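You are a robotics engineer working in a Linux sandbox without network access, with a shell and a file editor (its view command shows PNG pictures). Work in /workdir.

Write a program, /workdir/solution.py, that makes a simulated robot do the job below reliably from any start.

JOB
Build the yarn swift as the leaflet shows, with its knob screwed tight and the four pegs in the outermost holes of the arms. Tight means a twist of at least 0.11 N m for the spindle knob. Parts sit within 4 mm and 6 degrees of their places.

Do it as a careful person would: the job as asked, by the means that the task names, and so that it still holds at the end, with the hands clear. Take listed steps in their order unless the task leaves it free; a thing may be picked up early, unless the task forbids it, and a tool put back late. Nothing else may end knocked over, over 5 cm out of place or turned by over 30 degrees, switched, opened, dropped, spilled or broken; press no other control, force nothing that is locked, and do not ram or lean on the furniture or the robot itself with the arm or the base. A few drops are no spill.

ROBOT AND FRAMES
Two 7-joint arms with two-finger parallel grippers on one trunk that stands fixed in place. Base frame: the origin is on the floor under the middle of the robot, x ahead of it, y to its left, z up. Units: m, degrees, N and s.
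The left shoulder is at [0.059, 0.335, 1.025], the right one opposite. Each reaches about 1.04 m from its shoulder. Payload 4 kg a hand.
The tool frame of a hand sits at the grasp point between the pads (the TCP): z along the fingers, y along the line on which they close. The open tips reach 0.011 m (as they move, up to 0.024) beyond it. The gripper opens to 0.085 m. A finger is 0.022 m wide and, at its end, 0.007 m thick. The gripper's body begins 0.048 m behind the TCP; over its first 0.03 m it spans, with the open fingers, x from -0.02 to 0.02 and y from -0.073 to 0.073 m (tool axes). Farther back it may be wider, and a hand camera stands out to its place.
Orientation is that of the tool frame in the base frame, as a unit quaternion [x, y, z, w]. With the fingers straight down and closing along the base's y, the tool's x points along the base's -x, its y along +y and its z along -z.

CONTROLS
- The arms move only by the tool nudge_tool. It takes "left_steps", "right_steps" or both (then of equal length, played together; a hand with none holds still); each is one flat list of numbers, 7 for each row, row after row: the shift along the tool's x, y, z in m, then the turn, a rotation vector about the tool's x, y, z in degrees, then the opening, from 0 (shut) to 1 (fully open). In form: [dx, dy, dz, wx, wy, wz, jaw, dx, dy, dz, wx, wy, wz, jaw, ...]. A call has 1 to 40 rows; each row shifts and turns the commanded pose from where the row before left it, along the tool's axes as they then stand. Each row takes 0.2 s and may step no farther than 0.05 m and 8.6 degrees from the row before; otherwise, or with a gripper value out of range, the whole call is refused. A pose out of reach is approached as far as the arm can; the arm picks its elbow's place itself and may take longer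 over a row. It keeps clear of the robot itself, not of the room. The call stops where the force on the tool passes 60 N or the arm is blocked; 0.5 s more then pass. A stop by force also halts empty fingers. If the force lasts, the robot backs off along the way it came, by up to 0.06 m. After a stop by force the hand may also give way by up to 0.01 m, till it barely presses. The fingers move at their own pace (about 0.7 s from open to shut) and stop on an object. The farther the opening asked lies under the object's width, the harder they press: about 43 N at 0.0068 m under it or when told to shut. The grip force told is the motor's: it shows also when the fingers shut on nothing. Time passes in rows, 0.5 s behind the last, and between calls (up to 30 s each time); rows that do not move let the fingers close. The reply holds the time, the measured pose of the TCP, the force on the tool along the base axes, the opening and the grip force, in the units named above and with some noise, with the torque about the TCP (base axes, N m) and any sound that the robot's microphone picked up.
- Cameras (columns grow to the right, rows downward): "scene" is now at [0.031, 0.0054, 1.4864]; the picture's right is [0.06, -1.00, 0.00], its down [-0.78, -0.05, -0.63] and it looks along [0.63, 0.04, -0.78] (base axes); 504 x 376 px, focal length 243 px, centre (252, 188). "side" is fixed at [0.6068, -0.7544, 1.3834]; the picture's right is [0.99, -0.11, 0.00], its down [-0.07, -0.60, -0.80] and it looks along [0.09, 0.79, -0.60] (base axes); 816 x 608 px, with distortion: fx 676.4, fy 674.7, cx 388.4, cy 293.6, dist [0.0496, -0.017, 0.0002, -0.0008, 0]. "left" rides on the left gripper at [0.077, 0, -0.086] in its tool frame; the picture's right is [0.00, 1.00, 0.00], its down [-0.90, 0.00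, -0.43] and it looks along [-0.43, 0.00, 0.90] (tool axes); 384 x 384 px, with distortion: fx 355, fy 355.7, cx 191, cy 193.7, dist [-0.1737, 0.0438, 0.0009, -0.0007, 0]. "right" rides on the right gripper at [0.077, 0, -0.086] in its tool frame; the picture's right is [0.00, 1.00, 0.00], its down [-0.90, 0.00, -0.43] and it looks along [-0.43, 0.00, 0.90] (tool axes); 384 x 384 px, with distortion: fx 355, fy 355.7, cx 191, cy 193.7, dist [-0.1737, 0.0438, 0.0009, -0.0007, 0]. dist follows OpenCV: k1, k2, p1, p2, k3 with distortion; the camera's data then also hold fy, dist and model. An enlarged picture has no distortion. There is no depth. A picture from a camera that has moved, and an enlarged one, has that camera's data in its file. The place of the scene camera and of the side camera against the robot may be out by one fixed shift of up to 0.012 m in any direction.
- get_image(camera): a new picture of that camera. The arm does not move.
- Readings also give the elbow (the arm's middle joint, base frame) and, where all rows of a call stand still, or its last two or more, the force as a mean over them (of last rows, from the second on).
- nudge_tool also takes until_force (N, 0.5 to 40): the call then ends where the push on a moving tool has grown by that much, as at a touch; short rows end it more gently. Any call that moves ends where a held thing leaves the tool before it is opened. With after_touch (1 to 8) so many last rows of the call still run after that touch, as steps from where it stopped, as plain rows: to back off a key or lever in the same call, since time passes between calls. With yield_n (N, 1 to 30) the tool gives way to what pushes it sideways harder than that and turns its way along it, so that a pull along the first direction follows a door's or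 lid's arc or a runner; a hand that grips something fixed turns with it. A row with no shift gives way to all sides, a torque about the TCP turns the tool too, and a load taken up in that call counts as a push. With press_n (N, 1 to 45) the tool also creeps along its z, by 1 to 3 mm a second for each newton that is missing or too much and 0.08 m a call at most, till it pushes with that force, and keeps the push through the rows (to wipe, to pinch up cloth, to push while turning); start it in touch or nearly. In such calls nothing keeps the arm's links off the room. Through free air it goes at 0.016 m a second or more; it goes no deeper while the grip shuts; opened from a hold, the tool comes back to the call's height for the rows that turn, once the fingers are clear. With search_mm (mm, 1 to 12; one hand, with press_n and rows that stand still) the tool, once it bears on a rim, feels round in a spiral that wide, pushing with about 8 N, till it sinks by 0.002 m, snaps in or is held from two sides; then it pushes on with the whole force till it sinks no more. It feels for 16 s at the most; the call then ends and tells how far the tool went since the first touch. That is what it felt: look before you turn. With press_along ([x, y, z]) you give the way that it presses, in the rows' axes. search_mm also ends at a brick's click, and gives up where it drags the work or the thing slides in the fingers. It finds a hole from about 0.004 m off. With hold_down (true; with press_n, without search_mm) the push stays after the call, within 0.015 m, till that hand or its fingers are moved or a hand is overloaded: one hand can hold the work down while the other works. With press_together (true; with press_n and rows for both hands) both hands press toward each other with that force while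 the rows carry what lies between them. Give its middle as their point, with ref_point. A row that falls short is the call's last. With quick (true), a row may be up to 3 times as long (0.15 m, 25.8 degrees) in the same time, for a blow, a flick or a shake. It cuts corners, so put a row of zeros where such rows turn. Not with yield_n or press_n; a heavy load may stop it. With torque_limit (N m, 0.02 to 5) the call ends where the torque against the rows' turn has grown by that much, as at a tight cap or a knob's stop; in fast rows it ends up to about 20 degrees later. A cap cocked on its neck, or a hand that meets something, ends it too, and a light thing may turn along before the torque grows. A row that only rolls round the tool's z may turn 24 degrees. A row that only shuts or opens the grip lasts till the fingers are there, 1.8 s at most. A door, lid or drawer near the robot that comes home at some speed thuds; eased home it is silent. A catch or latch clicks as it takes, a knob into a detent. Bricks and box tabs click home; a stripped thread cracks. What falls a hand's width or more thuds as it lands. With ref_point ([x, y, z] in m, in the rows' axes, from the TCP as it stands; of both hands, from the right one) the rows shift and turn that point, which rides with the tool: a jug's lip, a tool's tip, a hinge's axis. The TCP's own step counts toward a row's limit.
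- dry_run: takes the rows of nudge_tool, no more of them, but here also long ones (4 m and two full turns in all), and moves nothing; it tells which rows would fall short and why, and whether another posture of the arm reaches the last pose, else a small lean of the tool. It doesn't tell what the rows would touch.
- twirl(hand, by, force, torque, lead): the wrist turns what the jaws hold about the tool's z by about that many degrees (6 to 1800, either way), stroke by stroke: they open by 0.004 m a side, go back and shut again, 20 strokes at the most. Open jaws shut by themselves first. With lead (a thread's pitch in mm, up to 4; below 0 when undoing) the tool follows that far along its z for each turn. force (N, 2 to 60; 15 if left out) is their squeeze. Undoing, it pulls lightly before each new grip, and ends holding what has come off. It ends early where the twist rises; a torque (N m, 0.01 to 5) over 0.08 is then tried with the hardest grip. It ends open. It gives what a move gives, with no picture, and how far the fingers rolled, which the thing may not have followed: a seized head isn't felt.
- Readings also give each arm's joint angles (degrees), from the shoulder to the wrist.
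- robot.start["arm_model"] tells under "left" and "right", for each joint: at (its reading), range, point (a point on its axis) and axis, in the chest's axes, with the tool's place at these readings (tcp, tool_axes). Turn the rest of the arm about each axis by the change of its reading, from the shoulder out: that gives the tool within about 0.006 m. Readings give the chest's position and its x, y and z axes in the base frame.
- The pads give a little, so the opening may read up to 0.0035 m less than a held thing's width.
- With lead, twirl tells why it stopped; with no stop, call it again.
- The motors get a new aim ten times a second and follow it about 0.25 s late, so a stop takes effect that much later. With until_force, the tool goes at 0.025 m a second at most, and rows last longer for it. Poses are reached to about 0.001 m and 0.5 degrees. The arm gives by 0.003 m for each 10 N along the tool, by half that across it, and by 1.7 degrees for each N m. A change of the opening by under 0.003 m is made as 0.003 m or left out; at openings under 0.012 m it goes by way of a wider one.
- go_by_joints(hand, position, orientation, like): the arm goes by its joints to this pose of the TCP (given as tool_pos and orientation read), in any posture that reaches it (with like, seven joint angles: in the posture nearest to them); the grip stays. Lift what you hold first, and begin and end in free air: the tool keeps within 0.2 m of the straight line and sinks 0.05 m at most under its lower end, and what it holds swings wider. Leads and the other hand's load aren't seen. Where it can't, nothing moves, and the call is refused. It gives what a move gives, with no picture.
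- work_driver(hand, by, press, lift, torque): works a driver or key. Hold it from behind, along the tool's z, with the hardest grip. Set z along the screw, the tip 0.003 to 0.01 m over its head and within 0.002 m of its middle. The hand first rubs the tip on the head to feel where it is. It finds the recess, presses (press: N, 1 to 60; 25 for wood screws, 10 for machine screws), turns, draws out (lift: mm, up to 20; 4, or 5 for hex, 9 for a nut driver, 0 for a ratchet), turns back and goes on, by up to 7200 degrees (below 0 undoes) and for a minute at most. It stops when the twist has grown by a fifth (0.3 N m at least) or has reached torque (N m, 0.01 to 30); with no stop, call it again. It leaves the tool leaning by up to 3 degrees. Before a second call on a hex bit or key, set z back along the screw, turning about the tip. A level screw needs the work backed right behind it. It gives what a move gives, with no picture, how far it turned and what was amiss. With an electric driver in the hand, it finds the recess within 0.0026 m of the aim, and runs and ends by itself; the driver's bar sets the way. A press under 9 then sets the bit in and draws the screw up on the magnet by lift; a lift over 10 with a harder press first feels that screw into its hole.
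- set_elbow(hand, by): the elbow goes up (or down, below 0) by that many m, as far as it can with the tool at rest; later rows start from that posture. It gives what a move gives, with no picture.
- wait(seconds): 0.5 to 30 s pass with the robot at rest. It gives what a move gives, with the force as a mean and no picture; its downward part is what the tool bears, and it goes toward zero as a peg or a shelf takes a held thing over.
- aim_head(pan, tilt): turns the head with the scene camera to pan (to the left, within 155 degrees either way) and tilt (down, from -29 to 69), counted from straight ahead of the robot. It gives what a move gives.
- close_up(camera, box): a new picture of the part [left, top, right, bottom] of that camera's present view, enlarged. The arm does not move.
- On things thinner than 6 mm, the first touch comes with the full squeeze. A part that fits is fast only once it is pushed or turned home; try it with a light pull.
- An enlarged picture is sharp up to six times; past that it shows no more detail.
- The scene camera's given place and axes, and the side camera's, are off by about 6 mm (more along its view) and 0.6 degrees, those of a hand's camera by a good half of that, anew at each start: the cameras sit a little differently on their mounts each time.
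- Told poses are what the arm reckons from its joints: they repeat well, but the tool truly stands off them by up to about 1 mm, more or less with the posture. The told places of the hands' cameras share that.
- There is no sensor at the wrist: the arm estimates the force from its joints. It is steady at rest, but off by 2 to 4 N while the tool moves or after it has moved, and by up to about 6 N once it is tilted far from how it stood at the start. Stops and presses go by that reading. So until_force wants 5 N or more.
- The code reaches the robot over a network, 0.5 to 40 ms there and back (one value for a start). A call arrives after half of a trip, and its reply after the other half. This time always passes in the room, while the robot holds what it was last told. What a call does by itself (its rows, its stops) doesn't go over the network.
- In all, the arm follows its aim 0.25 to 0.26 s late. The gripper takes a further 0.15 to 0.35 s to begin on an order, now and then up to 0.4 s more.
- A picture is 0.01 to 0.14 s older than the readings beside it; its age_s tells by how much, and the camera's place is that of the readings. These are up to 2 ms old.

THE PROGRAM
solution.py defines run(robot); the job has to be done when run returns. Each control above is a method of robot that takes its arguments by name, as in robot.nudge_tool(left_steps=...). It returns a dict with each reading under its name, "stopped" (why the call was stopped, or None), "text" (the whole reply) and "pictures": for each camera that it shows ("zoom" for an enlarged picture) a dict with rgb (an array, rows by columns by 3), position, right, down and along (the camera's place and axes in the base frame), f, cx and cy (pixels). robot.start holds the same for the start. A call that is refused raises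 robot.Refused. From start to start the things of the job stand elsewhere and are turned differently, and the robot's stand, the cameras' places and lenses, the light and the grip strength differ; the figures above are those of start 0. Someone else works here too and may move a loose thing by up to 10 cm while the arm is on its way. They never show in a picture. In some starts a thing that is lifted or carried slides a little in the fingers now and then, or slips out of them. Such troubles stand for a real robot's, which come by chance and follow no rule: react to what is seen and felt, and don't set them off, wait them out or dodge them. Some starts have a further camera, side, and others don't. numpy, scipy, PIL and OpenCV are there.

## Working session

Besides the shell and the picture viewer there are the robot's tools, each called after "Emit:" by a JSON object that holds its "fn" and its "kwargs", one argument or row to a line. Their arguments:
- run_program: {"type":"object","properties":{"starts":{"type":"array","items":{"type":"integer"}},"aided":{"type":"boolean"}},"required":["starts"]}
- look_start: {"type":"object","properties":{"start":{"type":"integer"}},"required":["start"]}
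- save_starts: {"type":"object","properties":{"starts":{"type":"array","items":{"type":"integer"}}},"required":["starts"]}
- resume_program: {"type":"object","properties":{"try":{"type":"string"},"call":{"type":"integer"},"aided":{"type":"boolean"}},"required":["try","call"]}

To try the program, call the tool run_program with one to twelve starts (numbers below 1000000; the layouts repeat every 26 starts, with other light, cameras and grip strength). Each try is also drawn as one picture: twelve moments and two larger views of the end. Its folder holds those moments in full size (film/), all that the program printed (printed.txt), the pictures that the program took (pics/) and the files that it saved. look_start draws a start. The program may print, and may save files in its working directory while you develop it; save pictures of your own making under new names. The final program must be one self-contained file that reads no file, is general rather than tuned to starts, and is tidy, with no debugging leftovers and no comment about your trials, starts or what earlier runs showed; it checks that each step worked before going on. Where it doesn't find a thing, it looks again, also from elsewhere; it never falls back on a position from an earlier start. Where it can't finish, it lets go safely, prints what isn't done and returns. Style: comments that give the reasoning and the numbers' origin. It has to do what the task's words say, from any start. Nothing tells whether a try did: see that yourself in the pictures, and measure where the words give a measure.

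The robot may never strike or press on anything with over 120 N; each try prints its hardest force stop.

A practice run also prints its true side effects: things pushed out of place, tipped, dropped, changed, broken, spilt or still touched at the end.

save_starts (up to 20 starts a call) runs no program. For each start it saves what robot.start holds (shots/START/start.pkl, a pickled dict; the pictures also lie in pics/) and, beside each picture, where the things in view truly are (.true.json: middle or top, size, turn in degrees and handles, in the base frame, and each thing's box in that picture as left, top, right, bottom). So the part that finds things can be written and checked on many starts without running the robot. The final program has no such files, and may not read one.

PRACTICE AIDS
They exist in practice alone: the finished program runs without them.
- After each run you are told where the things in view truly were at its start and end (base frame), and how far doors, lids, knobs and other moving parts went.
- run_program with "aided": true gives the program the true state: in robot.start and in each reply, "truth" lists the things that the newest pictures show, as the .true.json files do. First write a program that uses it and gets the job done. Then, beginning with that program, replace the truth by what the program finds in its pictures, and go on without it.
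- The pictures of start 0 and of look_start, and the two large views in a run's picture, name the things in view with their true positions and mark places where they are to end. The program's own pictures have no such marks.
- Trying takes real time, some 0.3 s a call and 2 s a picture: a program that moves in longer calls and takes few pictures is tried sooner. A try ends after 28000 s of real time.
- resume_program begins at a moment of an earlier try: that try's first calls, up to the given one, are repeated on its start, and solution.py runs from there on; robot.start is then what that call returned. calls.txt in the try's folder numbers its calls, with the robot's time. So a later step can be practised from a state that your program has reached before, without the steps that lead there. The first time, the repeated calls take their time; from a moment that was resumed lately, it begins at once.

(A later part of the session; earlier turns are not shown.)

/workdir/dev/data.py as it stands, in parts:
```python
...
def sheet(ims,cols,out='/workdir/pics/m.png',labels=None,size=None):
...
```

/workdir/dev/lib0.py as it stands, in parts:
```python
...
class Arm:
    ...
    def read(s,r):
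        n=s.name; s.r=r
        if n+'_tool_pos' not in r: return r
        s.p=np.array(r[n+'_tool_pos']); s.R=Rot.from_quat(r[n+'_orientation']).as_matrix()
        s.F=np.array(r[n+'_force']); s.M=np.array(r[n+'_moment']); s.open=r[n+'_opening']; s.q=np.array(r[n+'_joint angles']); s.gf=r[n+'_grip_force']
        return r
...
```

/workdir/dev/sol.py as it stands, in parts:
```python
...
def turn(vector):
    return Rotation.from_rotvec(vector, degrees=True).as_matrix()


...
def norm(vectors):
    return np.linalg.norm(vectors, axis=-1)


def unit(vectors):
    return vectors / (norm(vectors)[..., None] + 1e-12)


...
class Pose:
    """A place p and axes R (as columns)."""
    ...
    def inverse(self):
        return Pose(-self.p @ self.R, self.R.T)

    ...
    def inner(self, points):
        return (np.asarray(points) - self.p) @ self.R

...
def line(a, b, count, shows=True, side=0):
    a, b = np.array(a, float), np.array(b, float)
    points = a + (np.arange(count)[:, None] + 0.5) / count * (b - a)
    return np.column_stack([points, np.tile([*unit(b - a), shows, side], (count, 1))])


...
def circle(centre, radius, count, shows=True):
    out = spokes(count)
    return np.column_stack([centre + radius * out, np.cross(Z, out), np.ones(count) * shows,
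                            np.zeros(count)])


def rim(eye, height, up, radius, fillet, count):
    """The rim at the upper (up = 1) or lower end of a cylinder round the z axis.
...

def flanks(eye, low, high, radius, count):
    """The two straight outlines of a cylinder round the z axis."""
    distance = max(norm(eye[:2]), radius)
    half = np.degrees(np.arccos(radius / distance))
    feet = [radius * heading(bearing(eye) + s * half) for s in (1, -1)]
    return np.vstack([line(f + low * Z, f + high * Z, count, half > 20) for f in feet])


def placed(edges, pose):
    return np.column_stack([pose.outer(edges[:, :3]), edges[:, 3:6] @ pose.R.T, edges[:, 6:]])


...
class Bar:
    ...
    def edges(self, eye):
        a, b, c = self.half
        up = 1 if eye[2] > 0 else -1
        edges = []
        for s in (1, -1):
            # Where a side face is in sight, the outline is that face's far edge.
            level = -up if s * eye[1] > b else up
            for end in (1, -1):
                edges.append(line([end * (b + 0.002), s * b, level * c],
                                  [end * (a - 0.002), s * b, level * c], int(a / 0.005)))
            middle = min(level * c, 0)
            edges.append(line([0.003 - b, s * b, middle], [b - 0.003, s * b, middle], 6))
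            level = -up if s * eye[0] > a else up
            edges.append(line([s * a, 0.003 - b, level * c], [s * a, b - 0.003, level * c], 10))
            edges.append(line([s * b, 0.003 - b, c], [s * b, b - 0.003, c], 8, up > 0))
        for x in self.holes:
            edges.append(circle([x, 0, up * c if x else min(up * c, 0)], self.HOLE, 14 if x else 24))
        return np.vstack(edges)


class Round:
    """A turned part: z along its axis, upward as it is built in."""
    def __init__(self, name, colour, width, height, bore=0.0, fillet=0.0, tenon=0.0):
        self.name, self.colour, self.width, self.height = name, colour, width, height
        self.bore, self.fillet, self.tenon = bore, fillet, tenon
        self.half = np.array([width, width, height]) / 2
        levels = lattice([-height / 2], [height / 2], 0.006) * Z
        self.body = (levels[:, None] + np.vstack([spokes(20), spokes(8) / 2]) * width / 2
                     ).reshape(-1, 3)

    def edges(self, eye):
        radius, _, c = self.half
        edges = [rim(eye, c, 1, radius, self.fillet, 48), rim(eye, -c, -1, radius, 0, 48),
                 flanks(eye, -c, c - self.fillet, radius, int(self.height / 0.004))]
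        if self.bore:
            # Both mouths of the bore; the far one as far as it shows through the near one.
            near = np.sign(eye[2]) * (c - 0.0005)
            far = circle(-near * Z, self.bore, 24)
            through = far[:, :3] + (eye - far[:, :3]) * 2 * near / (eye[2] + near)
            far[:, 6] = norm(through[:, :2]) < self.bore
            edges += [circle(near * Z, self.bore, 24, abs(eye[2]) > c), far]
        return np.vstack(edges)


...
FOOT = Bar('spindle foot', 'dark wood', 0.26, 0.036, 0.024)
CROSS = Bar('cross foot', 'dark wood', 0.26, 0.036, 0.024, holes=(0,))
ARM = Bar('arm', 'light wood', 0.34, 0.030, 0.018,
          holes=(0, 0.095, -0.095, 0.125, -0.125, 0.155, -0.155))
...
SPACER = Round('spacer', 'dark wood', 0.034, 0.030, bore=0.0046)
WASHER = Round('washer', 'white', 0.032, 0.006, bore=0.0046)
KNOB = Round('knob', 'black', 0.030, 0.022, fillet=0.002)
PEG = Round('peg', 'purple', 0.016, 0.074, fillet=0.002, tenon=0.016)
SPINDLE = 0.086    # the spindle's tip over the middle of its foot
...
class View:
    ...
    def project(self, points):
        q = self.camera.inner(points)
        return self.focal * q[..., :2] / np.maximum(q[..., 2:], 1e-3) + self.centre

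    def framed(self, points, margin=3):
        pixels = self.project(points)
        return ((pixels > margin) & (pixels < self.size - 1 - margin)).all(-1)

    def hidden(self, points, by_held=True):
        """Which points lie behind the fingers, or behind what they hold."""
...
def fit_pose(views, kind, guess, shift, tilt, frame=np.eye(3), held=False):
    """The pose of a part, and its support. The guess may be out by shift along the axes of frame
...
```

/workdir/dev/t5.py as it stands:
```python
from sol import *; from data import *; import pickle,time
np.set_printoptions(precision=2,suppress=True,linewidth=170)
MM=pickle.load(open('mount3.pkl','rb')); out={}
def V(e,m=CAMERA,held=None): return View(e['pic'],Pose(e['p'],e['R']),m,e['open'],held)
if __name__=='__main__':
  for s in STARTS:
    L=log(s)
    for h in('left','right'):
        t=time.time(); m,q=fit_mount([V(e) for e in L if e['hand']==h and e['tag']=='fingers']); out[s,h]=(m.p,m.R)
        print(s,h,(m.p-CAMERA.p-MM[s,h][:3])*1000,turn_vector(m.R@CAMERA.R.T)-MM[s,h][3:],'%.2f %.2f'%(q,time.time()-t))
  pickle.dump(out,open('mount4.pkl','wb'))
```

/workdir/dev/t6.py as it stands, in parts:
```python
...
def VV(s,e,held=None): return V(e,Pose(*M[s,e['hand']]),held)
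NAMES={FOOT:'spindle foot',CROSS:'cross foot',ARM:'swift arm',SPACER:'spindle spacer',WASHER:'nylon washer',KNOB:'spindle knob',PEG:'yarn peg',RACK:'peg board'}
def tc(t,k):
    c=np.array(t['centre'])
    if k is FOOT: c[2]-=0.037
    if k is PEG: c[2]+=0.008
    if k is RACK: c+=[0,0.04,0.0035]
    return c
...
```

```bash
cd /workdir/dev && cat ../src/[a-z]_*.py > sol.py && cat > viz.py <<'E'
from sol import *
def overlay(v,kind,pose,held=False,k=1):
    im=cv2.resize(v.rgb.astype(np.uint8),None,fx=k,fy=k,interpolation=cv2.INTER_CUBIC); P=v.tool*pose if held else pose
    e=placed(kind.edges(P.inner(v.camera.p)),P); keep=(e[:,6]>0)&v.framed(e[:,:3])&~v.hidden(e[:,:3],not held)
    for p in v.project(e[keep,:3]): x,y=np.rint((p+.5)*k-.5).astype(int); im[max(y-1,0):y+1,max(x-1,0):x+1]=(0,255,0)
    return im
E
cat > t8.py <<'E'
from t6 import *; from viz import overlay
import sys
rng=np.random.default_rng(0); R=collections.defaultdict(list); ims=[]
def trial(tag,kinds,show=()):
  R=collections.defaultdict(list)
  for s in STARTS:
    for i,e in enumerate(log(s)):
      for k in kinds:
        n=NAMES.get(k) or k.truth
        if e['tag']!=n+' '+tag: continue
        ts=[t for t in e['truth'] if t['name']==n]
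        if not ts: continue
        t=min(ts,key=lambda t:norm(np.array(t['centre'])[:2]-e['p'][:2])); c=tc(t,PEG if n=='yarn peg' else k); v=VV(s,e)
        Rt=turn(t['yaw']*Z)@turn(180*X*(t['tilt']>90 or k is CROSS)) if isinstance(k,Bar) else np.eye(3)
        g=Pose(c+rng.normal(0,.0015,3),Rt)
        if tag=='near': p,q=fit_pose([v],k,g,[.002,.002,.003],[1,1,1] if isinstance(k,Bar) else [5,5,.01]); w=p
        else:
            g=v.tool.inverse()*g; g.p[1]=0; p,q=fit_pose([v],k,g,[.003,.0003,.003],[.3,6,.3],held=True); w=v.tool*p
        if s in show: ims.append(overlay(v,k,p,tag!='near'))
        ax=w.R[:,2]*np.sign(w.R[2,2]); tilt=np.degrees([np.arcsin(ax@unit(v.tool.R[:,0]*[1,1,0])),np.arcsin(ax@v.tool.R[:,1])])
        if t['tilt']%180>2: print('  tilted',s,n,t['tilt'],tilt,(w.p-c)*1000,'%.2f'%q); continue
        R[k.name].append([*((w.p-c)*1000),*tilt,q])
  for k,r in R.items(): r=np.array(r); print(tag,'%-13s'%k,len(r),r.mean(0),r.std(0),r[:,5].min().round(2))
if __name__=='__main__':
    trial('near',(FOOT,CROSS,ARM,SPACER,WASHER,KNOB,PEG)); trial('carried',(FOOT,CROSS,ARM,SPACER,WASHER,KNOB,PEG),(9,)); sheet(ims,4)
E
python3 t8.py
```

```text
  tilted 9 spindle spacer 18 [-8.46  5.86] [-1.49  0.23 -0.59] 0.51
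  tilted 18 spindle spacer 16 [-15.78   0.35] [-0.77  0.12  0.31] 0.88
  tilted 21 spindle spacer 13 [-6.79 -0.57] [-1.63  0.67 -2.05] 0.82
near spindle foot  10 [-0.26  0.29 -0.74  0.01 -0.26  0.93] [0.69 0.82 0.86 0.33 0.33 0.03] 0.87
near cross foot    10 [-0.18 -0.17 -0.04  0.16 -0.15  0.98] [0.37 0.8  0.58 0.2  0.25 0.02] 0.93
near arm           22 [-0.19  0.33  0.58  0.15  0.08  0.93] [1.07 0.91 0.87 0.13 0.19 0.09] 0.6
near spacer        7 [-0.92 -0.09  0.38  0.06  0.1   0.91] [0.47 0.39 0.4  0.16 0.25 0.04] 0.86
near washer        10 [-0.48 -0.02  2.03 -0.98 -0.06  0.74] [0.49 0.77 0.56 1.33 1.41 0.05] 0.66
near knob          10 [-1.74 -0.03 -3.23  0.74  0.17  0.93] [0.78 0.42 0.53 0.53 0.47 0.03] 0.86
near peg           10 [-0.95  0.1  -2.56 -0.21  0.02  1.  ] [0.53 0.8  0.82 0.1  0.12 0.  ] 0.99
  tilted 1 swift arm 179 [-0.1  -0.33] [-0.22  0.34 -1.27] 0.93
  tilted 2 swift arm 179 [0.18 0.3 ] [-0.95 -0.57  0.08] 0.96
  tilted 8 swift arm 179 [-0.4  -0.63] [-0.49  0.19  0.15] 0.80
  tilted 9 swift arm 179 [-0.05 -0.32] [ 0.11 -0.6   0.46] 0.92
  tilted 9 spindle spacer 18 [-2.99  0.07] [-0.82 -1.57  3.37] 0.24
  tilted 15 swift arm 179 [0.06 0.09] [-0.23 -0.11  0.44] 1.00
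  tilted 18 spindle spacer 16 [-15.37   0.08] [-0.04  0.18  0.31] 0.87
  tilted 21 spindle spacer 13 [-13.21   0.2 ] [-0.42  0.44  0.27] 0.97
carried spindle foot  10 [ 0.23  0.15 -0.61 -0.62 -0.13  0.87] [0.72 0.49 0.36 0.25 0.26 0.03] 0.82
carried cross foot    8 [ 0.3   0.09 -0.73 -0.34 -0.07  0.9 ] [0.23 0.65 0.33 0.57 0.22 0.03] 0.86
carried arm           14 [-0.73  0.28  0.46 -0.15 -0.01  0.87] [2.26 1.06 0.46 0.4  0.18 0.08] 0.65
carried spacer        7 [-0.69 -0.23  0.28  0.05  0.13  0.99] [0.57 0.58 0.38 0.22 0.15 0.02] 0.96
carried washer        10 [-0.42 -0.24  0.61  0.25  0.08  0.93] [0.47 0.81 0.47 0.3  0.19 0.04] 0.82
carried knob          8 [-1.66 -0.66 -2.29 -1.43 -0.04  0.97] [0.3  0.61 0.57 0.42 0.23 0.02] 0.93
carried peg           10 [-0.39 -0.31 -0.38 -0.32  0.12  0.96] [0.54 0.79 0.56 0.32 0.3  0.03] 0.87
```

View /workdir/pics/m.png

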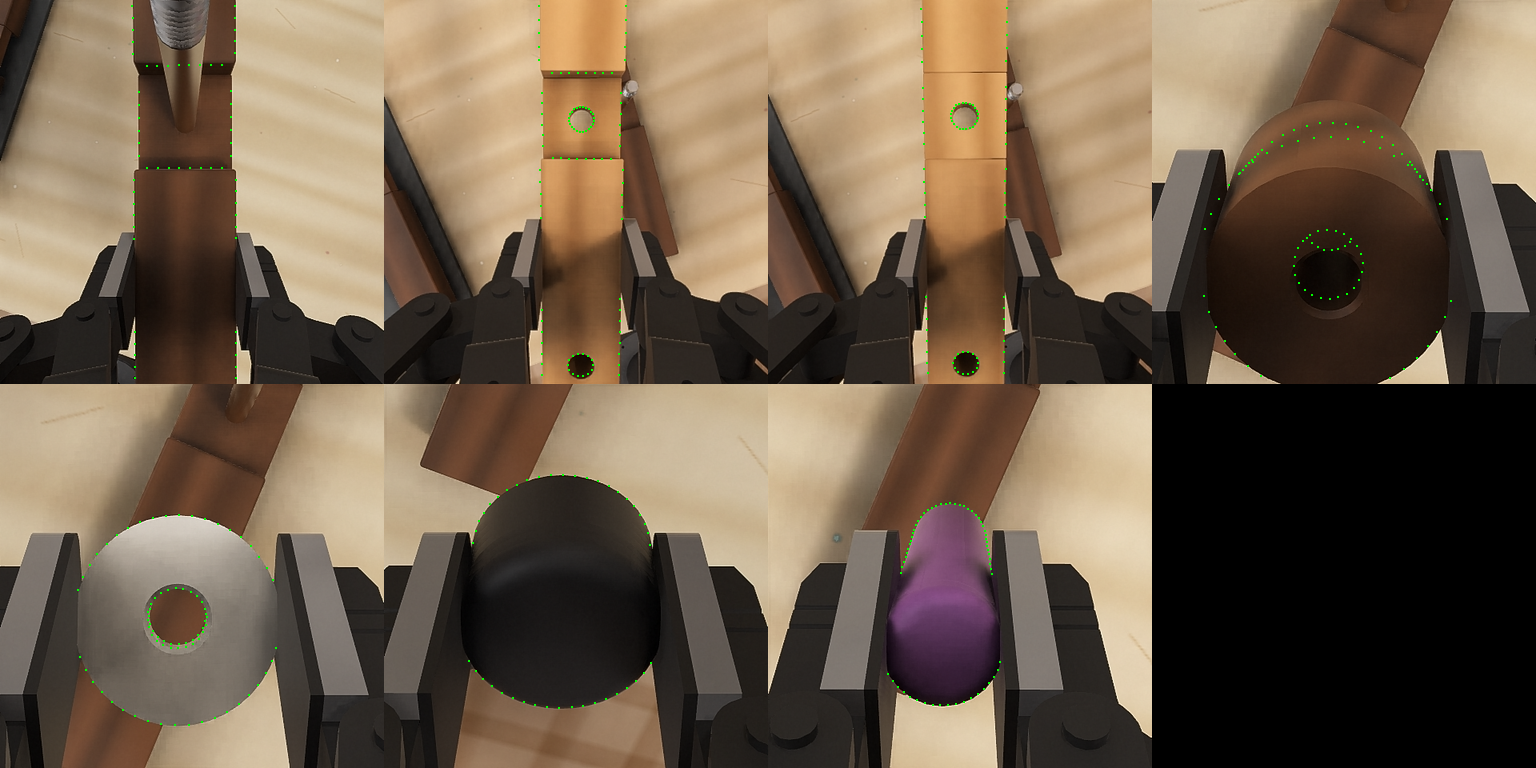

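```bash
cd /workdir/dev && python3 - <<'E'
p='/workdir/src/a_parts.py'; s=open(p).read()
s=s.replace('''            edges.append(line([s * b, 0.003 - b, c], [s * b, b - 0.003, c], 8, up > 0))
        for x in self.holes:
            edges.append(circle([x, 0, up * c if x else min(up * c, 0)], self.HOLE, 14 if x else 24))
''','''            # The lap's shoulder, or the seam behind it: both are darker toward the middle.
            edges.append(line([s * b, 0.003 - b, up * c], [s * b, b - 0.003, up * c], 14, side=s * up))
        for x in self.holes:
            edges.append(bore(eye, x, -c, c if x else 0, self.HOLE, 16 if x else 32))
''')
s=s.replace('''def flanks(''','''def bore(eye, x, low, high, radius, count):
    """Both mouths of a hole along z; the far one as far as it shows through the near one."""
    near, far = (high, low) if eye[2] > low else (low, high)
    mouth, back = circle([x, 0, near], radius, count), circle([x, 0, far], radius, count)
    through = back[:, :3] + (eye - back[:, :3]) * (near - far) / (eye[2] - far)
    back[:, 6] = norm(through[:, :2] - [x, 0]) < radius
    mouth[:, 6] = not low < eye[2] < high
    return np.vstack([mouth, back])


def flanks(''')
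i=s.index('        if self.bore:'); j=s.index('        return np.vstack(edges)',i)
s=s[:i]+'''        if self.bore:    # its mouths are chamfered by half a millimetre
            edges.append(bore(eye, 0, 0.0005 - c, c - 0.0005, self.bore, 24))
'''+s[j:]
s=s.replace("rim(eye, -c, -1, radius, 0, 48)","rim(eye, -c, -1, radius, self.f2, 48)").replace("        self.half = np.array([width, width, height]) / 2\n","        self.half = np.array([width, width, height]) / 2; self.f2=0\n")
open(p,'w').write(s)
E
cat ../src/[a-z]_*.py > sol.py; cat > t9.py <<'E'
from t8 import *
def mk(k,name,**kw):
    a=dict(width=k.width,height=k.height,bore=k.bore,fillet=k.fillet); f2=kw.pop('f2',0); a.update(kw); r=Round(name,k.colour,**a); r.f2=f2; r.truth=NAMES[k]; return r
ks=[mk(KNOB,'knob %g %g'%(a,b),fillet=a/1000,f2=b/1000) for a,b in((2,1),(2,2),(3,0),(3,1),(3,2),(3,3),(4,0))]+[mk(PEG,'peg %g %g'%(a,b),fillet=a/1000,f2=b/1000) for a,b in((3,0),(4,0),(2,1),(3,1),(3,2))]+[mk(WASHER,'washer %g'%a,bore=a/1000) for a in(4.4,4.8,5.2)]
for tag in('near','carried'): trial(tag,ks+[FOOT,CROSS,ARM])
E
python3 t9.py | grep -v tilted
```

```text
near spindle foot  10 [ 0.51  0.14  0.42 -0.05 -0.32  0.83] [1.66 1.57 2.93 0.3  0.36 0.03] 0.76
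near cross foot    10 [-0.21 -0.1   0.45 -0.05  0.24  0.97] [0.41 0.81 0.51 0.2  0.55 0.03] 0.9
near arm           22 [-0.23  0.3   0.43  0.21 -0.    0.88] [1.1  0.92 0.86 0.2  0.4  0.11] 0.49
near washer 4.4    10 [-0.45 -0.02  2.2  -1.98  0.11  0.71] [0.48 0.74 0.81 0.44 1.35 0.03] 0.67
near washer 4.8    10 [-0.61 -0.05  1.63  2.4  -1.23  0.85] [0.52 0.8  0.82 1.23 2.97 0.06] 0.73
near washer 5.2    10 [-0.69 -0.01  1.88  3.53  0.22  0.99] [0.43 0.77 0.72 2.79 1.3  0.03] 0.91
near knob 2 1      10 [-1.46 -0.01 -2.91 -0.66  0.38  0.91] [0.77 0.43 0.45 0.45 0.54 0.04] 0.83
near knob 2 2      10 [-1.06  0.   -2.42 -1.74  0.58  0.91] [0.7  0.43 0.49 0.59 0.54 0.04] 0.83
near knob 3 0      10 [-1.52 -0.02 -2.24 -0.63  0.31  0.91] [0.71 0.43 0.49 0.42 0.56 0.04] 0.83
near knob 3 1      10 [-1.12 -0.01 -1.73 -1.77  0.5   0.9 ] [0.7  0.43 0.48 0.44 0.52 0.04] 0.83
near knob 3 2      10 [-0.48 -0.03 -0.89 -1.5   0.75  0.89] [0.74 0.44 0.66 1.86 0.62 0.03] 0.83
near knob 3 3      10 [ 0.12 -0.05 -0.06 -1.37  0.45  0.84] [0.85 0.4  1.12 2.55 0.94 0.05] 0.74
near knob 4 0      10 [-1.16 -0.03 -1.02 -1.72  0.37  0.9 ] [0.75 0.45 0.46 0.45 0.59 0.04] 0.83
near peg 3 0       10 [-0.94  0.1  -1.82 -0.31  0.02  1.  ] [0.54 0.8  0.87 0.1  0.12 0.  ] 0.99
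near peg 4 0       10 [-0.92  0.1  -1.03 -0.4   0.02  1.  ] [0.53 0.8  0.84 0.11 0.13 0.  ] 0.99
near peg 2 1       10 [-0.94  0.1  -2.74 -0.32  0.02  1.  ] [0.54 0.81 0.8  0.11 0.13 0.  ] 0.99
near peg 3 1       10 [-0.91  0.1  -1.93 -0.41  0.02  1.  ] [0.52 0.8  0.82 0.11 0.13 0.  ] 0.99
near peg 3 2       10 [-0.89  0.1  -2.08 -0.52  0.02  1.  ] [0.53 0.8  0.89 0.1  0.13 0.  ] 0.99
carried spindle foot  10 [-2.51  1.15 -0.72 -0.53 -0.14  0.69] [1.75 1.03 0.46 0.28 0.25 0.02] 0.66
carried cross foot    8 [ 0.29  0.1  -0.18 -0.67 -0.06  0.84] [0.22 0.64 0.17 0.71 0.23 0.04] 0.78
carried arm           14 [-0.02 -0.01 -0.27  0.55 -0.01  0.87] [0.55 0.52 0.73 0.69 0.16 0.06] 0.74
carried washer 4.4    10 [-0.46 -0.25  0.52  3.32  0.08  0.86] [0.47 0.81 0.47 0.52 0.21 0.04] 0.8
carried washer 4.8    10 [-0.53 -0.27  0.4   6.07  0.12  0.8 ] [0.5  0.82 0.59 2.96 0.19 0.03] 0.73
carried washer 5.2    10 [-0.37 -0.22  0.84 -0.67  0.09  0.76] [0.47 0.81 0.51 0.84 0.2  0.04] 0.72
carried knob 2 1      8 [-0.77 -0.33 -1.38 -0.37 -0.01  1.  ] [0.29 0.61 0.54 0.35 0.2  0.01] 0.98
carried knob 2 2      8 [ 0.15 -0.   -0.47  1.81 -0.02  1.  ] [0.29 0.6  0.51 0.3  0.19 0.01] 0.98
carried knob 3 0      8 [-1.01 -0.42 -0.96 -1.2   0.    0.99] [0.29 0.6  0.55 0.3  0.17 0.01] 0.98
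carried knob 3 1      8 [-0.08 -0.08 -0.04  0.79  0.    1.  ] [0.29 0.59 0.52 0.31 0.16 0.  ] 1.0
carried knob 3 2      8 [ 0.86  0.25  0.89  2.93 -0.03  0.99] [0.28 0.58 0.49 0.32 0.22 0.01] 0.96
carried knob 3 3      8 [ 1.76  0.58  1.83  4.81 -0.01  0.97] [0.29 0.57 0.48 0.66 0.23 0.04] 0.89
carried knob 4 0      8 [-0.31 -0.17  0.39 -0.19  0.01  1.  ] [0.3  0.59 0.52 0.35 0.15 0.01] 0.98
carried peg 3 0       10 [-0.43 -0.32  0.14 -0.49  0.12  0.96] [0.56 0.79 0.59 0.34 0.29 0.03] 0.88
carried peg 4 0       10 [-0.47 -0.34  0.65 -0.66  0.11  0.97] [0.58 0.79 0.6  0.35 0.29 0.02] 0.9
carried peg 2 1       10 [-0.43 -0.32 -0.76 -0.52  0.12  0.96] [0.56 0.79 0.54 0.34 0.3  0.03] 0.88
carried peg 3 1       10 [-0.47 -0.33 -0.24 -0.69  0.11  0.96] [0.56 0.79 0.56 0.35 0.29 0.03] 0.87
carried peg 3 2       10 [-0.52 -0.35 -0.66 -0.9   0.11  0.96] [0.57 0.8  0.58 0.37 0.3  0.03] 0.87
```

```bash
cd /workdir/dev && python3 - <<'E'
p='/workdir/src/a_parts.py'; s=open(p).read()
s=s.replace("rim(eye, -c, -1, radius, self.f2, 48)","rim(eye, -c, -1, radius, 0, 48)").replace("; self.f2=0","")
s=s.replace("side=s * up))","side=-s * up))")
s=s.replace('''        if self.bore:    # its mouths are chamfered by half a millimetre
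            edges.append(bore(eye, 0, 0.0005 - c, c - 0.0005, self.bore, 24))
''','''        if self.bore:    # its mouths are chamfered by 0.6 mm
            edges += [bore(eye, 0, 0.0006 - c, c - 0.0006, self.bore, 20),
                      circle(np.sign(eye[2]) * c * Z, self.bore + 0.0006, 20, abs(eye[2]) > c)]
''')
s=s.replace("0.022, fillet=0.002","0.022, fillet=0.004").replace("0.074, fillet=0.002","0.074, fillet=0.0036")
open(p,'w').write(s)
E
cat ../src/[a-z]_*.py > sol.py; cat > t9.py <<'E'
from t8 import *
def mk(k,name,**kw):
    a=dict(width=k.width,height=k.height,bore=k.bore,fillet=k.fillet); a.update(kw); r=Round(name,k.colour,**a); r.truth=NAMES[k]; return r
ks=[mk(k,k.name+' %g'%a,bore=a/1000) for a in(4.5,4.6,4.7) for k in (WASHER,SPACER)]
for tag in('near','carried'): trial(tag,ks+[FOOT,CROSS,ARM],(5,) if tag=='carried' else ())
sheet([ims[i] for i in (0,1,2,3)],4)
E
python3 t9.py | grep -v tilted
```

```text
near spindle foot  10 [-0.25  0.25 -0.68 -0.03 -0.22  0.89] [0.69 0.8  0.81 0.27 0.35 0.04] 0.81
near cross foot    10 [ 0.59 -0.24  0.11  0.   -0.24  0.74] [0.78 0.84 0.57 0.25 0.4  0.04] 0.65
near arm           22 [ 0.14  0.31  0.9   0.18 -0.05  0.85] [1.07 0.94 0.83 0.2  0.48 0.09] 0.5
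near spacer 4.5    7 [-0.98 -0.1   0.39  0.23  0.06  0.86] [0.47 0.4  0.38 0.18 0.27 0.02] 0.83
near spacer 4.6    7 [-0.93 -0.11  0.37  0.02  0.01  0.83] [0.47 0.39 0.39 0.18 0.25 0.02] 0.81
near spacer 4.7    7 [-0.89 -0.12  0.32 -0.17 -0.02  0.84] [0.48 0.41 0.42 0.16 0.31 0.02] 0.81
near washer 4.5    10 [-0.47 -0.03  2.26 -1.93 -0.46  0.78] [0.48 0.75 0.77 0.49 0.81 0.02] 0.75
near washer 4.6    10 [-0.47 -0.02  2.19 -1.77 -0.16  0.8 ] [0.48 0.76 0.75 0.49 0.54 0.03] 0.75
near washer 4.7    10 [-0.53 -0.03  1.88  0.05 -0.4   0.82] [0.47 0.76 0.75 1.38 1.19 0.04] 0.77
carried spindle foot  10 [ 0.12  0.26 -0.19 -1.05 -0.17  0.76] [0.63 0.47 0.88 0.79 0.28 0.05] 0.69
carried cross foot    8 [ 0.3   0.09 -0.74 -0.3  -0.06  0.7 ] [0.23 0.64 0.31 0.51 0.2  0.03] 0.65
carried arm           14 [-0.34  0.14  1.17 -0.89 -0.02  0.76] [0.63 0.48 1.   0.61 0.16 0.07] 0.63
carried spacer 4.5    7 [-0.72 -0.24  0.35  0.16  0.11  0.78] [0.56 0.57 0.39 0.27 0.12 0.01] 0.77
carried spacer 4.6    7 [-0.69 -0.23  0.3  -0.    0.12  0.87] [0.57 0.58 0.38 0.22 0.14 0.02] 0.85
carried spacer 4.7    7 [-0.66 -0.22  0.29 -0.23  0.09  0.92] [0.59 0.58 0.36 0.21 0.15 0.04] 0.89
carried washer 4.5    10 [-0.44 -0.24  0.59  1.69  0.07  0.8 ] [0.46 0.81 0.44 0.31 0.19 0.02] 0.77
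carried washer 4.6    10 [-0.42 -0.24  0.64  0.53  0.08  0.88] [0.45 0.81 0.45 0.76 0.19 0.03] 0.82
carried washer 4.7    10 [-0.43 -0.23  0.71  0.58  0.11  0.91] [0.46 0.79 0.51 2.85 0.19 0.04] 0.8
```

View /workdir/pics/m.png

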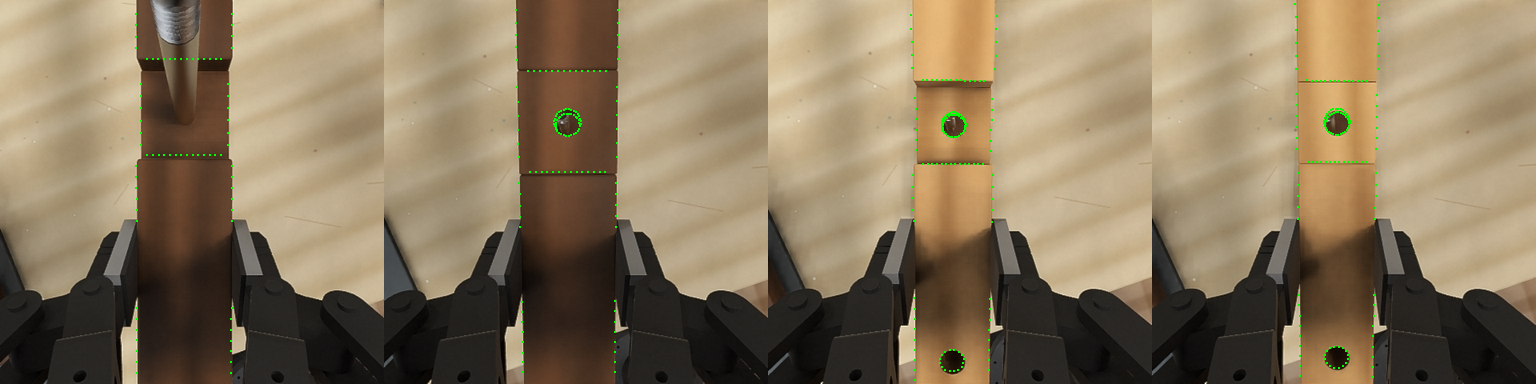

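```bash
cd /workdir; ls; ls dev src runs; cat src/a_parts.py
```

```text
dev
pics
runs
shots
solution.py
src
start0
tab.py
dev:
build.sh
data.py
e1.py
e2.py
e3.py
e4.py
e5.py
e6.py
e7.py
e8.py
e9.py
last.sh
lib0.py
mont.py
mount.pkl
mount2.pkl
mount3.pkl
mount4.pkl
sol.py
t1.py
t2.py
t3.py
t3b.py
t4.py
t5.py
t6.py
t7.py
t8.py
t9.py
v0.py
v0b.py
viz.py

runs:
003_start0
004_start0
005_start0
006_start0
007_start0
008_start0
009_start0
010_start0
011_start0
012_start0
013_start1
013_start11
013_start15
013_start18
013_start2
013_start21
013_start5
013_start6
013_start8
013_start9
014_start0

src:
a_parts.py
b_vision.py
"""Builds the yarn swift in the order of its leaflet.

Spindle foot, cross foot, spacer, washer, arm with its notch up, arm with its notch down, washer,
knob, four pegs. Every part goes through the same round: find it by its colour from above, fit a
model of its edges to closer pictures, grip it where the hand has room, measure how it lies in the
fingers, and measure its place on the swift with the same camera, so that the camera's errors
cancel. Lengths are in metres and angles in degrees.
"""
import cv2
import numpy as np
from scipy.spatial.transform import Rotation

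X, Y, Z = np.eye(3)
TABLE = 0.74    # height at which the search for parts begins; each part's own is then measured


class Trouble(Exception):
    """A step did not work out; it may be tried again."""


# ---------------------------------------------------------------------------------- geometry

def turn(vector):
    return Rotation.from_rotvec(vector, degrees=True).as_matrix()


def turn_vector(matrix):
    return Rotation.from_matrix(matrix).as_rotvec(degrees=True)


def norm(vectors):
    return np.linalg.norm(vectors, axis=-1)


def unit(vectors):
    return vectors / (norm(vectors)[..., None] + 1e-12)


def wrap(angle, period):
    return (angle + period / 2) % period - period / 2


def bearing(vector):
    return np.degrees(np.arctan2(vector[1], vector[0]))


def heading(angle):
    return turn(angle * Z) @ X


def between(a, b):
    """The shortest turn that takes direction a to direction b."""
    axis = np.cross(a, b)
    return turn(unit(axis) * np.degrees(np.arctan2(norm(axis), a @ b)))


def tool_axes(azimuth, lean):
    """Fingers down, the camera's side facing azimuth, the fingertips leaning that way by lean."""
    return turn(azimuth * Z) @ turn(-lean * Y) @ np.diag([1.0, -1.0, -1.0])


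class Pose:
    """A place p and axes R (as columns)."""

    def __init__(self, p, R=np.eye(3)):
        self.p, self.R = np.array(p, float), R

    def __mul__(self, other):
        return Pose(self.outer(other.p), self.R @ other.R)

    def inverse(self):
        return Pose(-self.p @ self.R, self.R.T)

    def outer(self, points):
        return np.asarray(points) @ self.R.T + self.p

    def inner(self, points):
        return (np.asarray(points) - self.p) @ self.R

    def shifted(self, by):
        return Pose(self.p + by, self.R)

    def turned(self, matrix, about):
        return Pose(about + matrix @ (self.p - about), matrix @ self.R)


def lattice(low, high, pitch):
    axes = [np.linspace(a, b, int(np.ceil((b - a) / pitch)) + 1) for a, b in zip(low, high)]
    return np.stack(np.meshgrid(*axes, indexing='ij'), -1).reshape(-1, len(axes))


# ------------------------------------------------------------------------------ edge models
# An edge sample is a row: point (3), tangent (3), whether it shows (0 or 1), and which side is
# the brighter one (+1 or -1, or 0 where that depends on the background).

def line(a, b, count, shows=True, side=0):
    a, b = np.array(a, float), np.array(b, float)
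    points = a + (np.arange(count)[:, None] + 0.5) / count * (b - a)
    return np.column_stack([points, np.tile([*unit(b - a), shows, side], (count, 1))])


def spokes(count):
    angles = (np.arange(count) + 0.5) * 2 * np.pi / count
    return np.column_stack([np.cos(angles), np.sin(angles), np.zeros(count)])


def circle(centre, radius, count, shows=True):
    out = spokes(count)
    return np.column_stack([centre + radius * out, np.cross(Z, out), np.ones(count) * shows,
                            np.zeros(count)])


def rim(eye, height, up, radius, fillet, count):
    """The rim at the upper (up = 1) or lower end of a cylinder round the z axis.

    A sharp rim shows unless both of its faces look away. A rounded one shows only as an outline,
    which lies one fillet radius off the fillet's centre line, square to the line of sight.
    """
    out = spokes(count)
    edges = circle((height - up * fillet) * Z, radius - fillet, count)
    sight = eye - edges[:, :3]
    cap, wall = up * sight[:, 2] > 0, (sight * out).sum(1) > fillet
    edges[:, 6] = cap != wall if fillet else cap | wall
    across = unit(np.cross(edges[:, 3:6], sight))
    edges[:, :3] += fillet * across * np.sign(across @ (up * Z) + (across * out).sum(1))[:, None]
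    return edges


def bore(eye, x, low, high, radius, count):
    """Both mouths of a hole along z; the far one as far as it shows through the near one."""
    near, far = (high, low) if eye[2] > low else (low, high)
    mouth, back = circle([x, 0, near], radius, count), circle([x, 0, far], radius, count)
    through = back[:, :3] + (eye - back[:, :3]) * (near - far) / (eye[2] - far)
    back[:, 6] = norm(through[:, :2] - [x, 0]) < radius
    mouth[:, 6] = not low < eye[2] < high
    return np.vstack([mouth, back])


def flanks(eye, low, high, radius, count):
    """The two straight outlines of a cylinder round the z axis."""
    distance = max(norm(eye[:2]), radius)
    half = np.degrees(np.arccos(radius / distance))
    feet = [radius * heading(bearing(eye) + s * half) for s in (1, -1)]
    return np.vstack([line(f + low * Z, f + high * Z, count, half > 20) for f in feet])


def placed(edges, pose):
    return np.column_stack([pose.outer(edges[:, :3]), edges[:, 3:6] @ pose.R.T, edges[:, 6:]])


# ------------------------------------------------------------------------------------ parts
# The sizes are those of the kit, measured in close pictures and by the gripper's opening.

class Bar:
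    """A wooden bar: x along it, z toward the open side of the half lap in its middle."""
    HOLE = 0.0048

    def __init__(self, name, colour, length, width, height, holes=()):
        self.name, self.colour, self.holes = name, colour, holes
        self.length, self.width, self.height = length, width, height
        self.half = np.array([length, width, height]) / 2
        self.body = lattice(-self.half, self.half, 0.006)

    def edges(self, eye):
        a, b, c = self.half
        up = 1 if eye[2] > 0 else -1
        edges = []
        for s in (1, -1):
            # Where a side face is in sight, the outline is that face's far edge.
            level = -up if s * eye[1] > b else up
            for end in (1, -1):
                edges.append(line([end * (b + 0.002), s * b, level * c],
                                  [end * (a - 0.002), s * b, level * c], int(a / 0.005)))
            middle = min(level * c, 0)
            edges.append(line([0.003 - b, s * b, middle], [b - 0.003, s * b, middle], 6))
            level = -up if s * eye[0] > a else up
            edges.append(line([s * a, 0.003 - b, level * c], [s * a, b - 0.003, level * c], 10))
            # The lap's shoulder, or the seam behind it: both are darker toward the middle.
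            edges.append(line([s * b, 0.003 - b, up * c], [s * b, b - 0.003, up * c], 14, side=-s * up))
        for x in self.holes:
            edges.append(bore(eye, x, -c, c if x else 0, self.HOLE, 16 if x else 32))
        return np.vstack(edges)


class Round:
    """A turned part: z along its axis, upward as it is built in."""

    def __init__(self, name, colour, width, height, bore=0.0, fillet=0.0, tenon=0.0):
        self.name, self.colour, self.width, self.height = name, colour, width, height
        self.bore, self.fillet, self.tenon = bore, fillet, tenon
        self.half = np.array([width, width, height]) / 2
        levels = lattice([-height / 2], [height / 2], 0.006) * Z
        self.body = (levels[:, None] + np.vstack([spokes(20), spokes(8) / 2]) * width / 2
                     ).reshape(-1, 3)

    def edges(self, eye):
        radius, _, c = self.half
        edges = [rim(eye, c, 1, radius, self.fillet, 48), rim(eye, -c, -1, radius, 0, 48),
                 flanks(eye, -c, c - self.fillet, radius, int(self.height / 0.004))]
        if self.bore:    # its mouths are chamfered by 0.6 mm
            edges += [bore(eye, 0, 0.0006 - c, c - 0.0006, self.bore, 20),
                      circle(np.sign(eye[2]) * c * Z, self.bore + 0.0006, 20, abs(eye[2]) > c)]
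        return np.vstack(edges)


class Tip:
    """The spindle's end: a flat of 6.2 mm, chamfered out to the 8 mm thread."""

    @staticmethod
    def edges(eye):
        return np.vstack([circle(0 * Z, 0.0031, 32), rim(eye, -0.002, 1, 0.004, 0.0002, 32)])


FOOT = Bar('spindle foot', 'dark wood', 0.26, 0.036, 0.024)
CROSS = Bar('cross foot', 'dark wood', 0.26, 0.036, 0.024, holes=(0,))
ARM = Bar('arm', 'light wood', 0.34, 0.030, 0.018,
          holes=(0, 0.095, -0.095, 0.125, -0.125, 0.155, -0.155))
RACK = Bar('peg rack', 'light wood', 0.21, 0.030, 0.017)
SPACER = Round('spacer', 'dark wood', 0.034, 0.030, bore=0.0046)
WASHER = Round('washer', 'white', 0.032, 0.006, bore=0.0046)
KNOB = Round('knob', 'black', 0.030, 0.022, fillet=0.004)
PEG = Round('peg', 'purple', 0.016, 0.074, fillet=0.0036, tenon=0.016)
SPINDLE = 0.086    # the spindle's tip over the middle of its foot
FOOT.body = np.vstack([FOOT.body, lattice([-0.003, -0.003, 0], [0.003, 0.003, SPINDLE], 0.006)])


class Part:
    def __init__(self, kind, pose):
        self.kind, self.pose = kind, pose

    @property
    def axis(self):
        return self.pose.R[:, 2]

    @property
    def yaw(self):
        return bearing(self.pose.R[:, 0])

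    @property
    def points(self):
        return self.pose.outer(self.kind.body)


# ---------------------------------------------------------------------------------- gripper

CAMERA = Pose([0.077, 0, -0.086], turn(-25.5 * Y) @ turn(90 * Z))    # as stated, in the tool frame
WIDEST = 0.085


def reach(opening):
    """How far the fingertips stand out beyond the TCP. They swing on links of 57 mm."""
    return 0.024 - 0.0572 + np.sqrt(0.0572 ** 2 - (opening / 2 - 0.006) ** 2)


def finger_boxes(opening):
    """Pad, its backing and the links of both fingers, as (low corner, high corner)."""
    w, e = opening / 2, reach(opening)
    one = np.array([[[-0.011, w, e - 0.0375], [0.011, w + 0.007, e]],
                    [[-0.011, w + 0.004, e - 0.0375], [0.011, w + 0.014, e - 0.009]],
                    [[-0.02, w, e - 0.075], [0.02, w + 0.031, e - 0.036]]])
    return np.vstack([one, np.sort(one * [1, -1, 1], axis=1)])


# The gripper's body, the wrist with the box on its back, and the camera.
BODY_BOXES = np.array([[[-0.02, -0.073, -0.078], [0.02, 0.073, -0.048]],
                       [[-0.04, -0.066, -0.10], [0.04, 0.066, -0.07]],
                       [[-0.065, -0.05, -0.30], [0.06, 0.05, -0.10]],
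                       [[0.05, -0.024, -0.125], [0.10, 0.024, -0.075]]])


def pad_edges(opening):
    """What the hand's own camera sees of the pads: the grey side of each, and its far outline."""
    e = reach(opening)
    root, tip = e - 0.0375, e - 0.0037    # the rounded corners hide the last 3.7 mm
    edges = []
    for s in (1, -1):
        face, inner, outer = s * (opening / 2 + np.array([0, 0.00155, 0.0066]))
        a, b = inner + s * 0.0008, outer - s * 0.0008
        edges += [line([0.011, inner, e - 0.007], [0.011, inner, root + 0.002], 20, side=s),
                  line([0.011, outer, e - 0.02], [0.011, outer, root + 0.004], 10, side=-s),
                  line([0.011, a, tip], [0.011, b, tip], 12),
                  line([0.011, a, root], [0.011, b, root], 8, side=s),
                  line([-0.011, face, e - 0.007], [-0.011, face, root + 0.001], 20, side=-s),
                  line([-0.011, face + s * 0.0005, root], [-0.011, face + s * 0.003, root], 8,
                       side=-s)]
    return np.vstack(edges)
```

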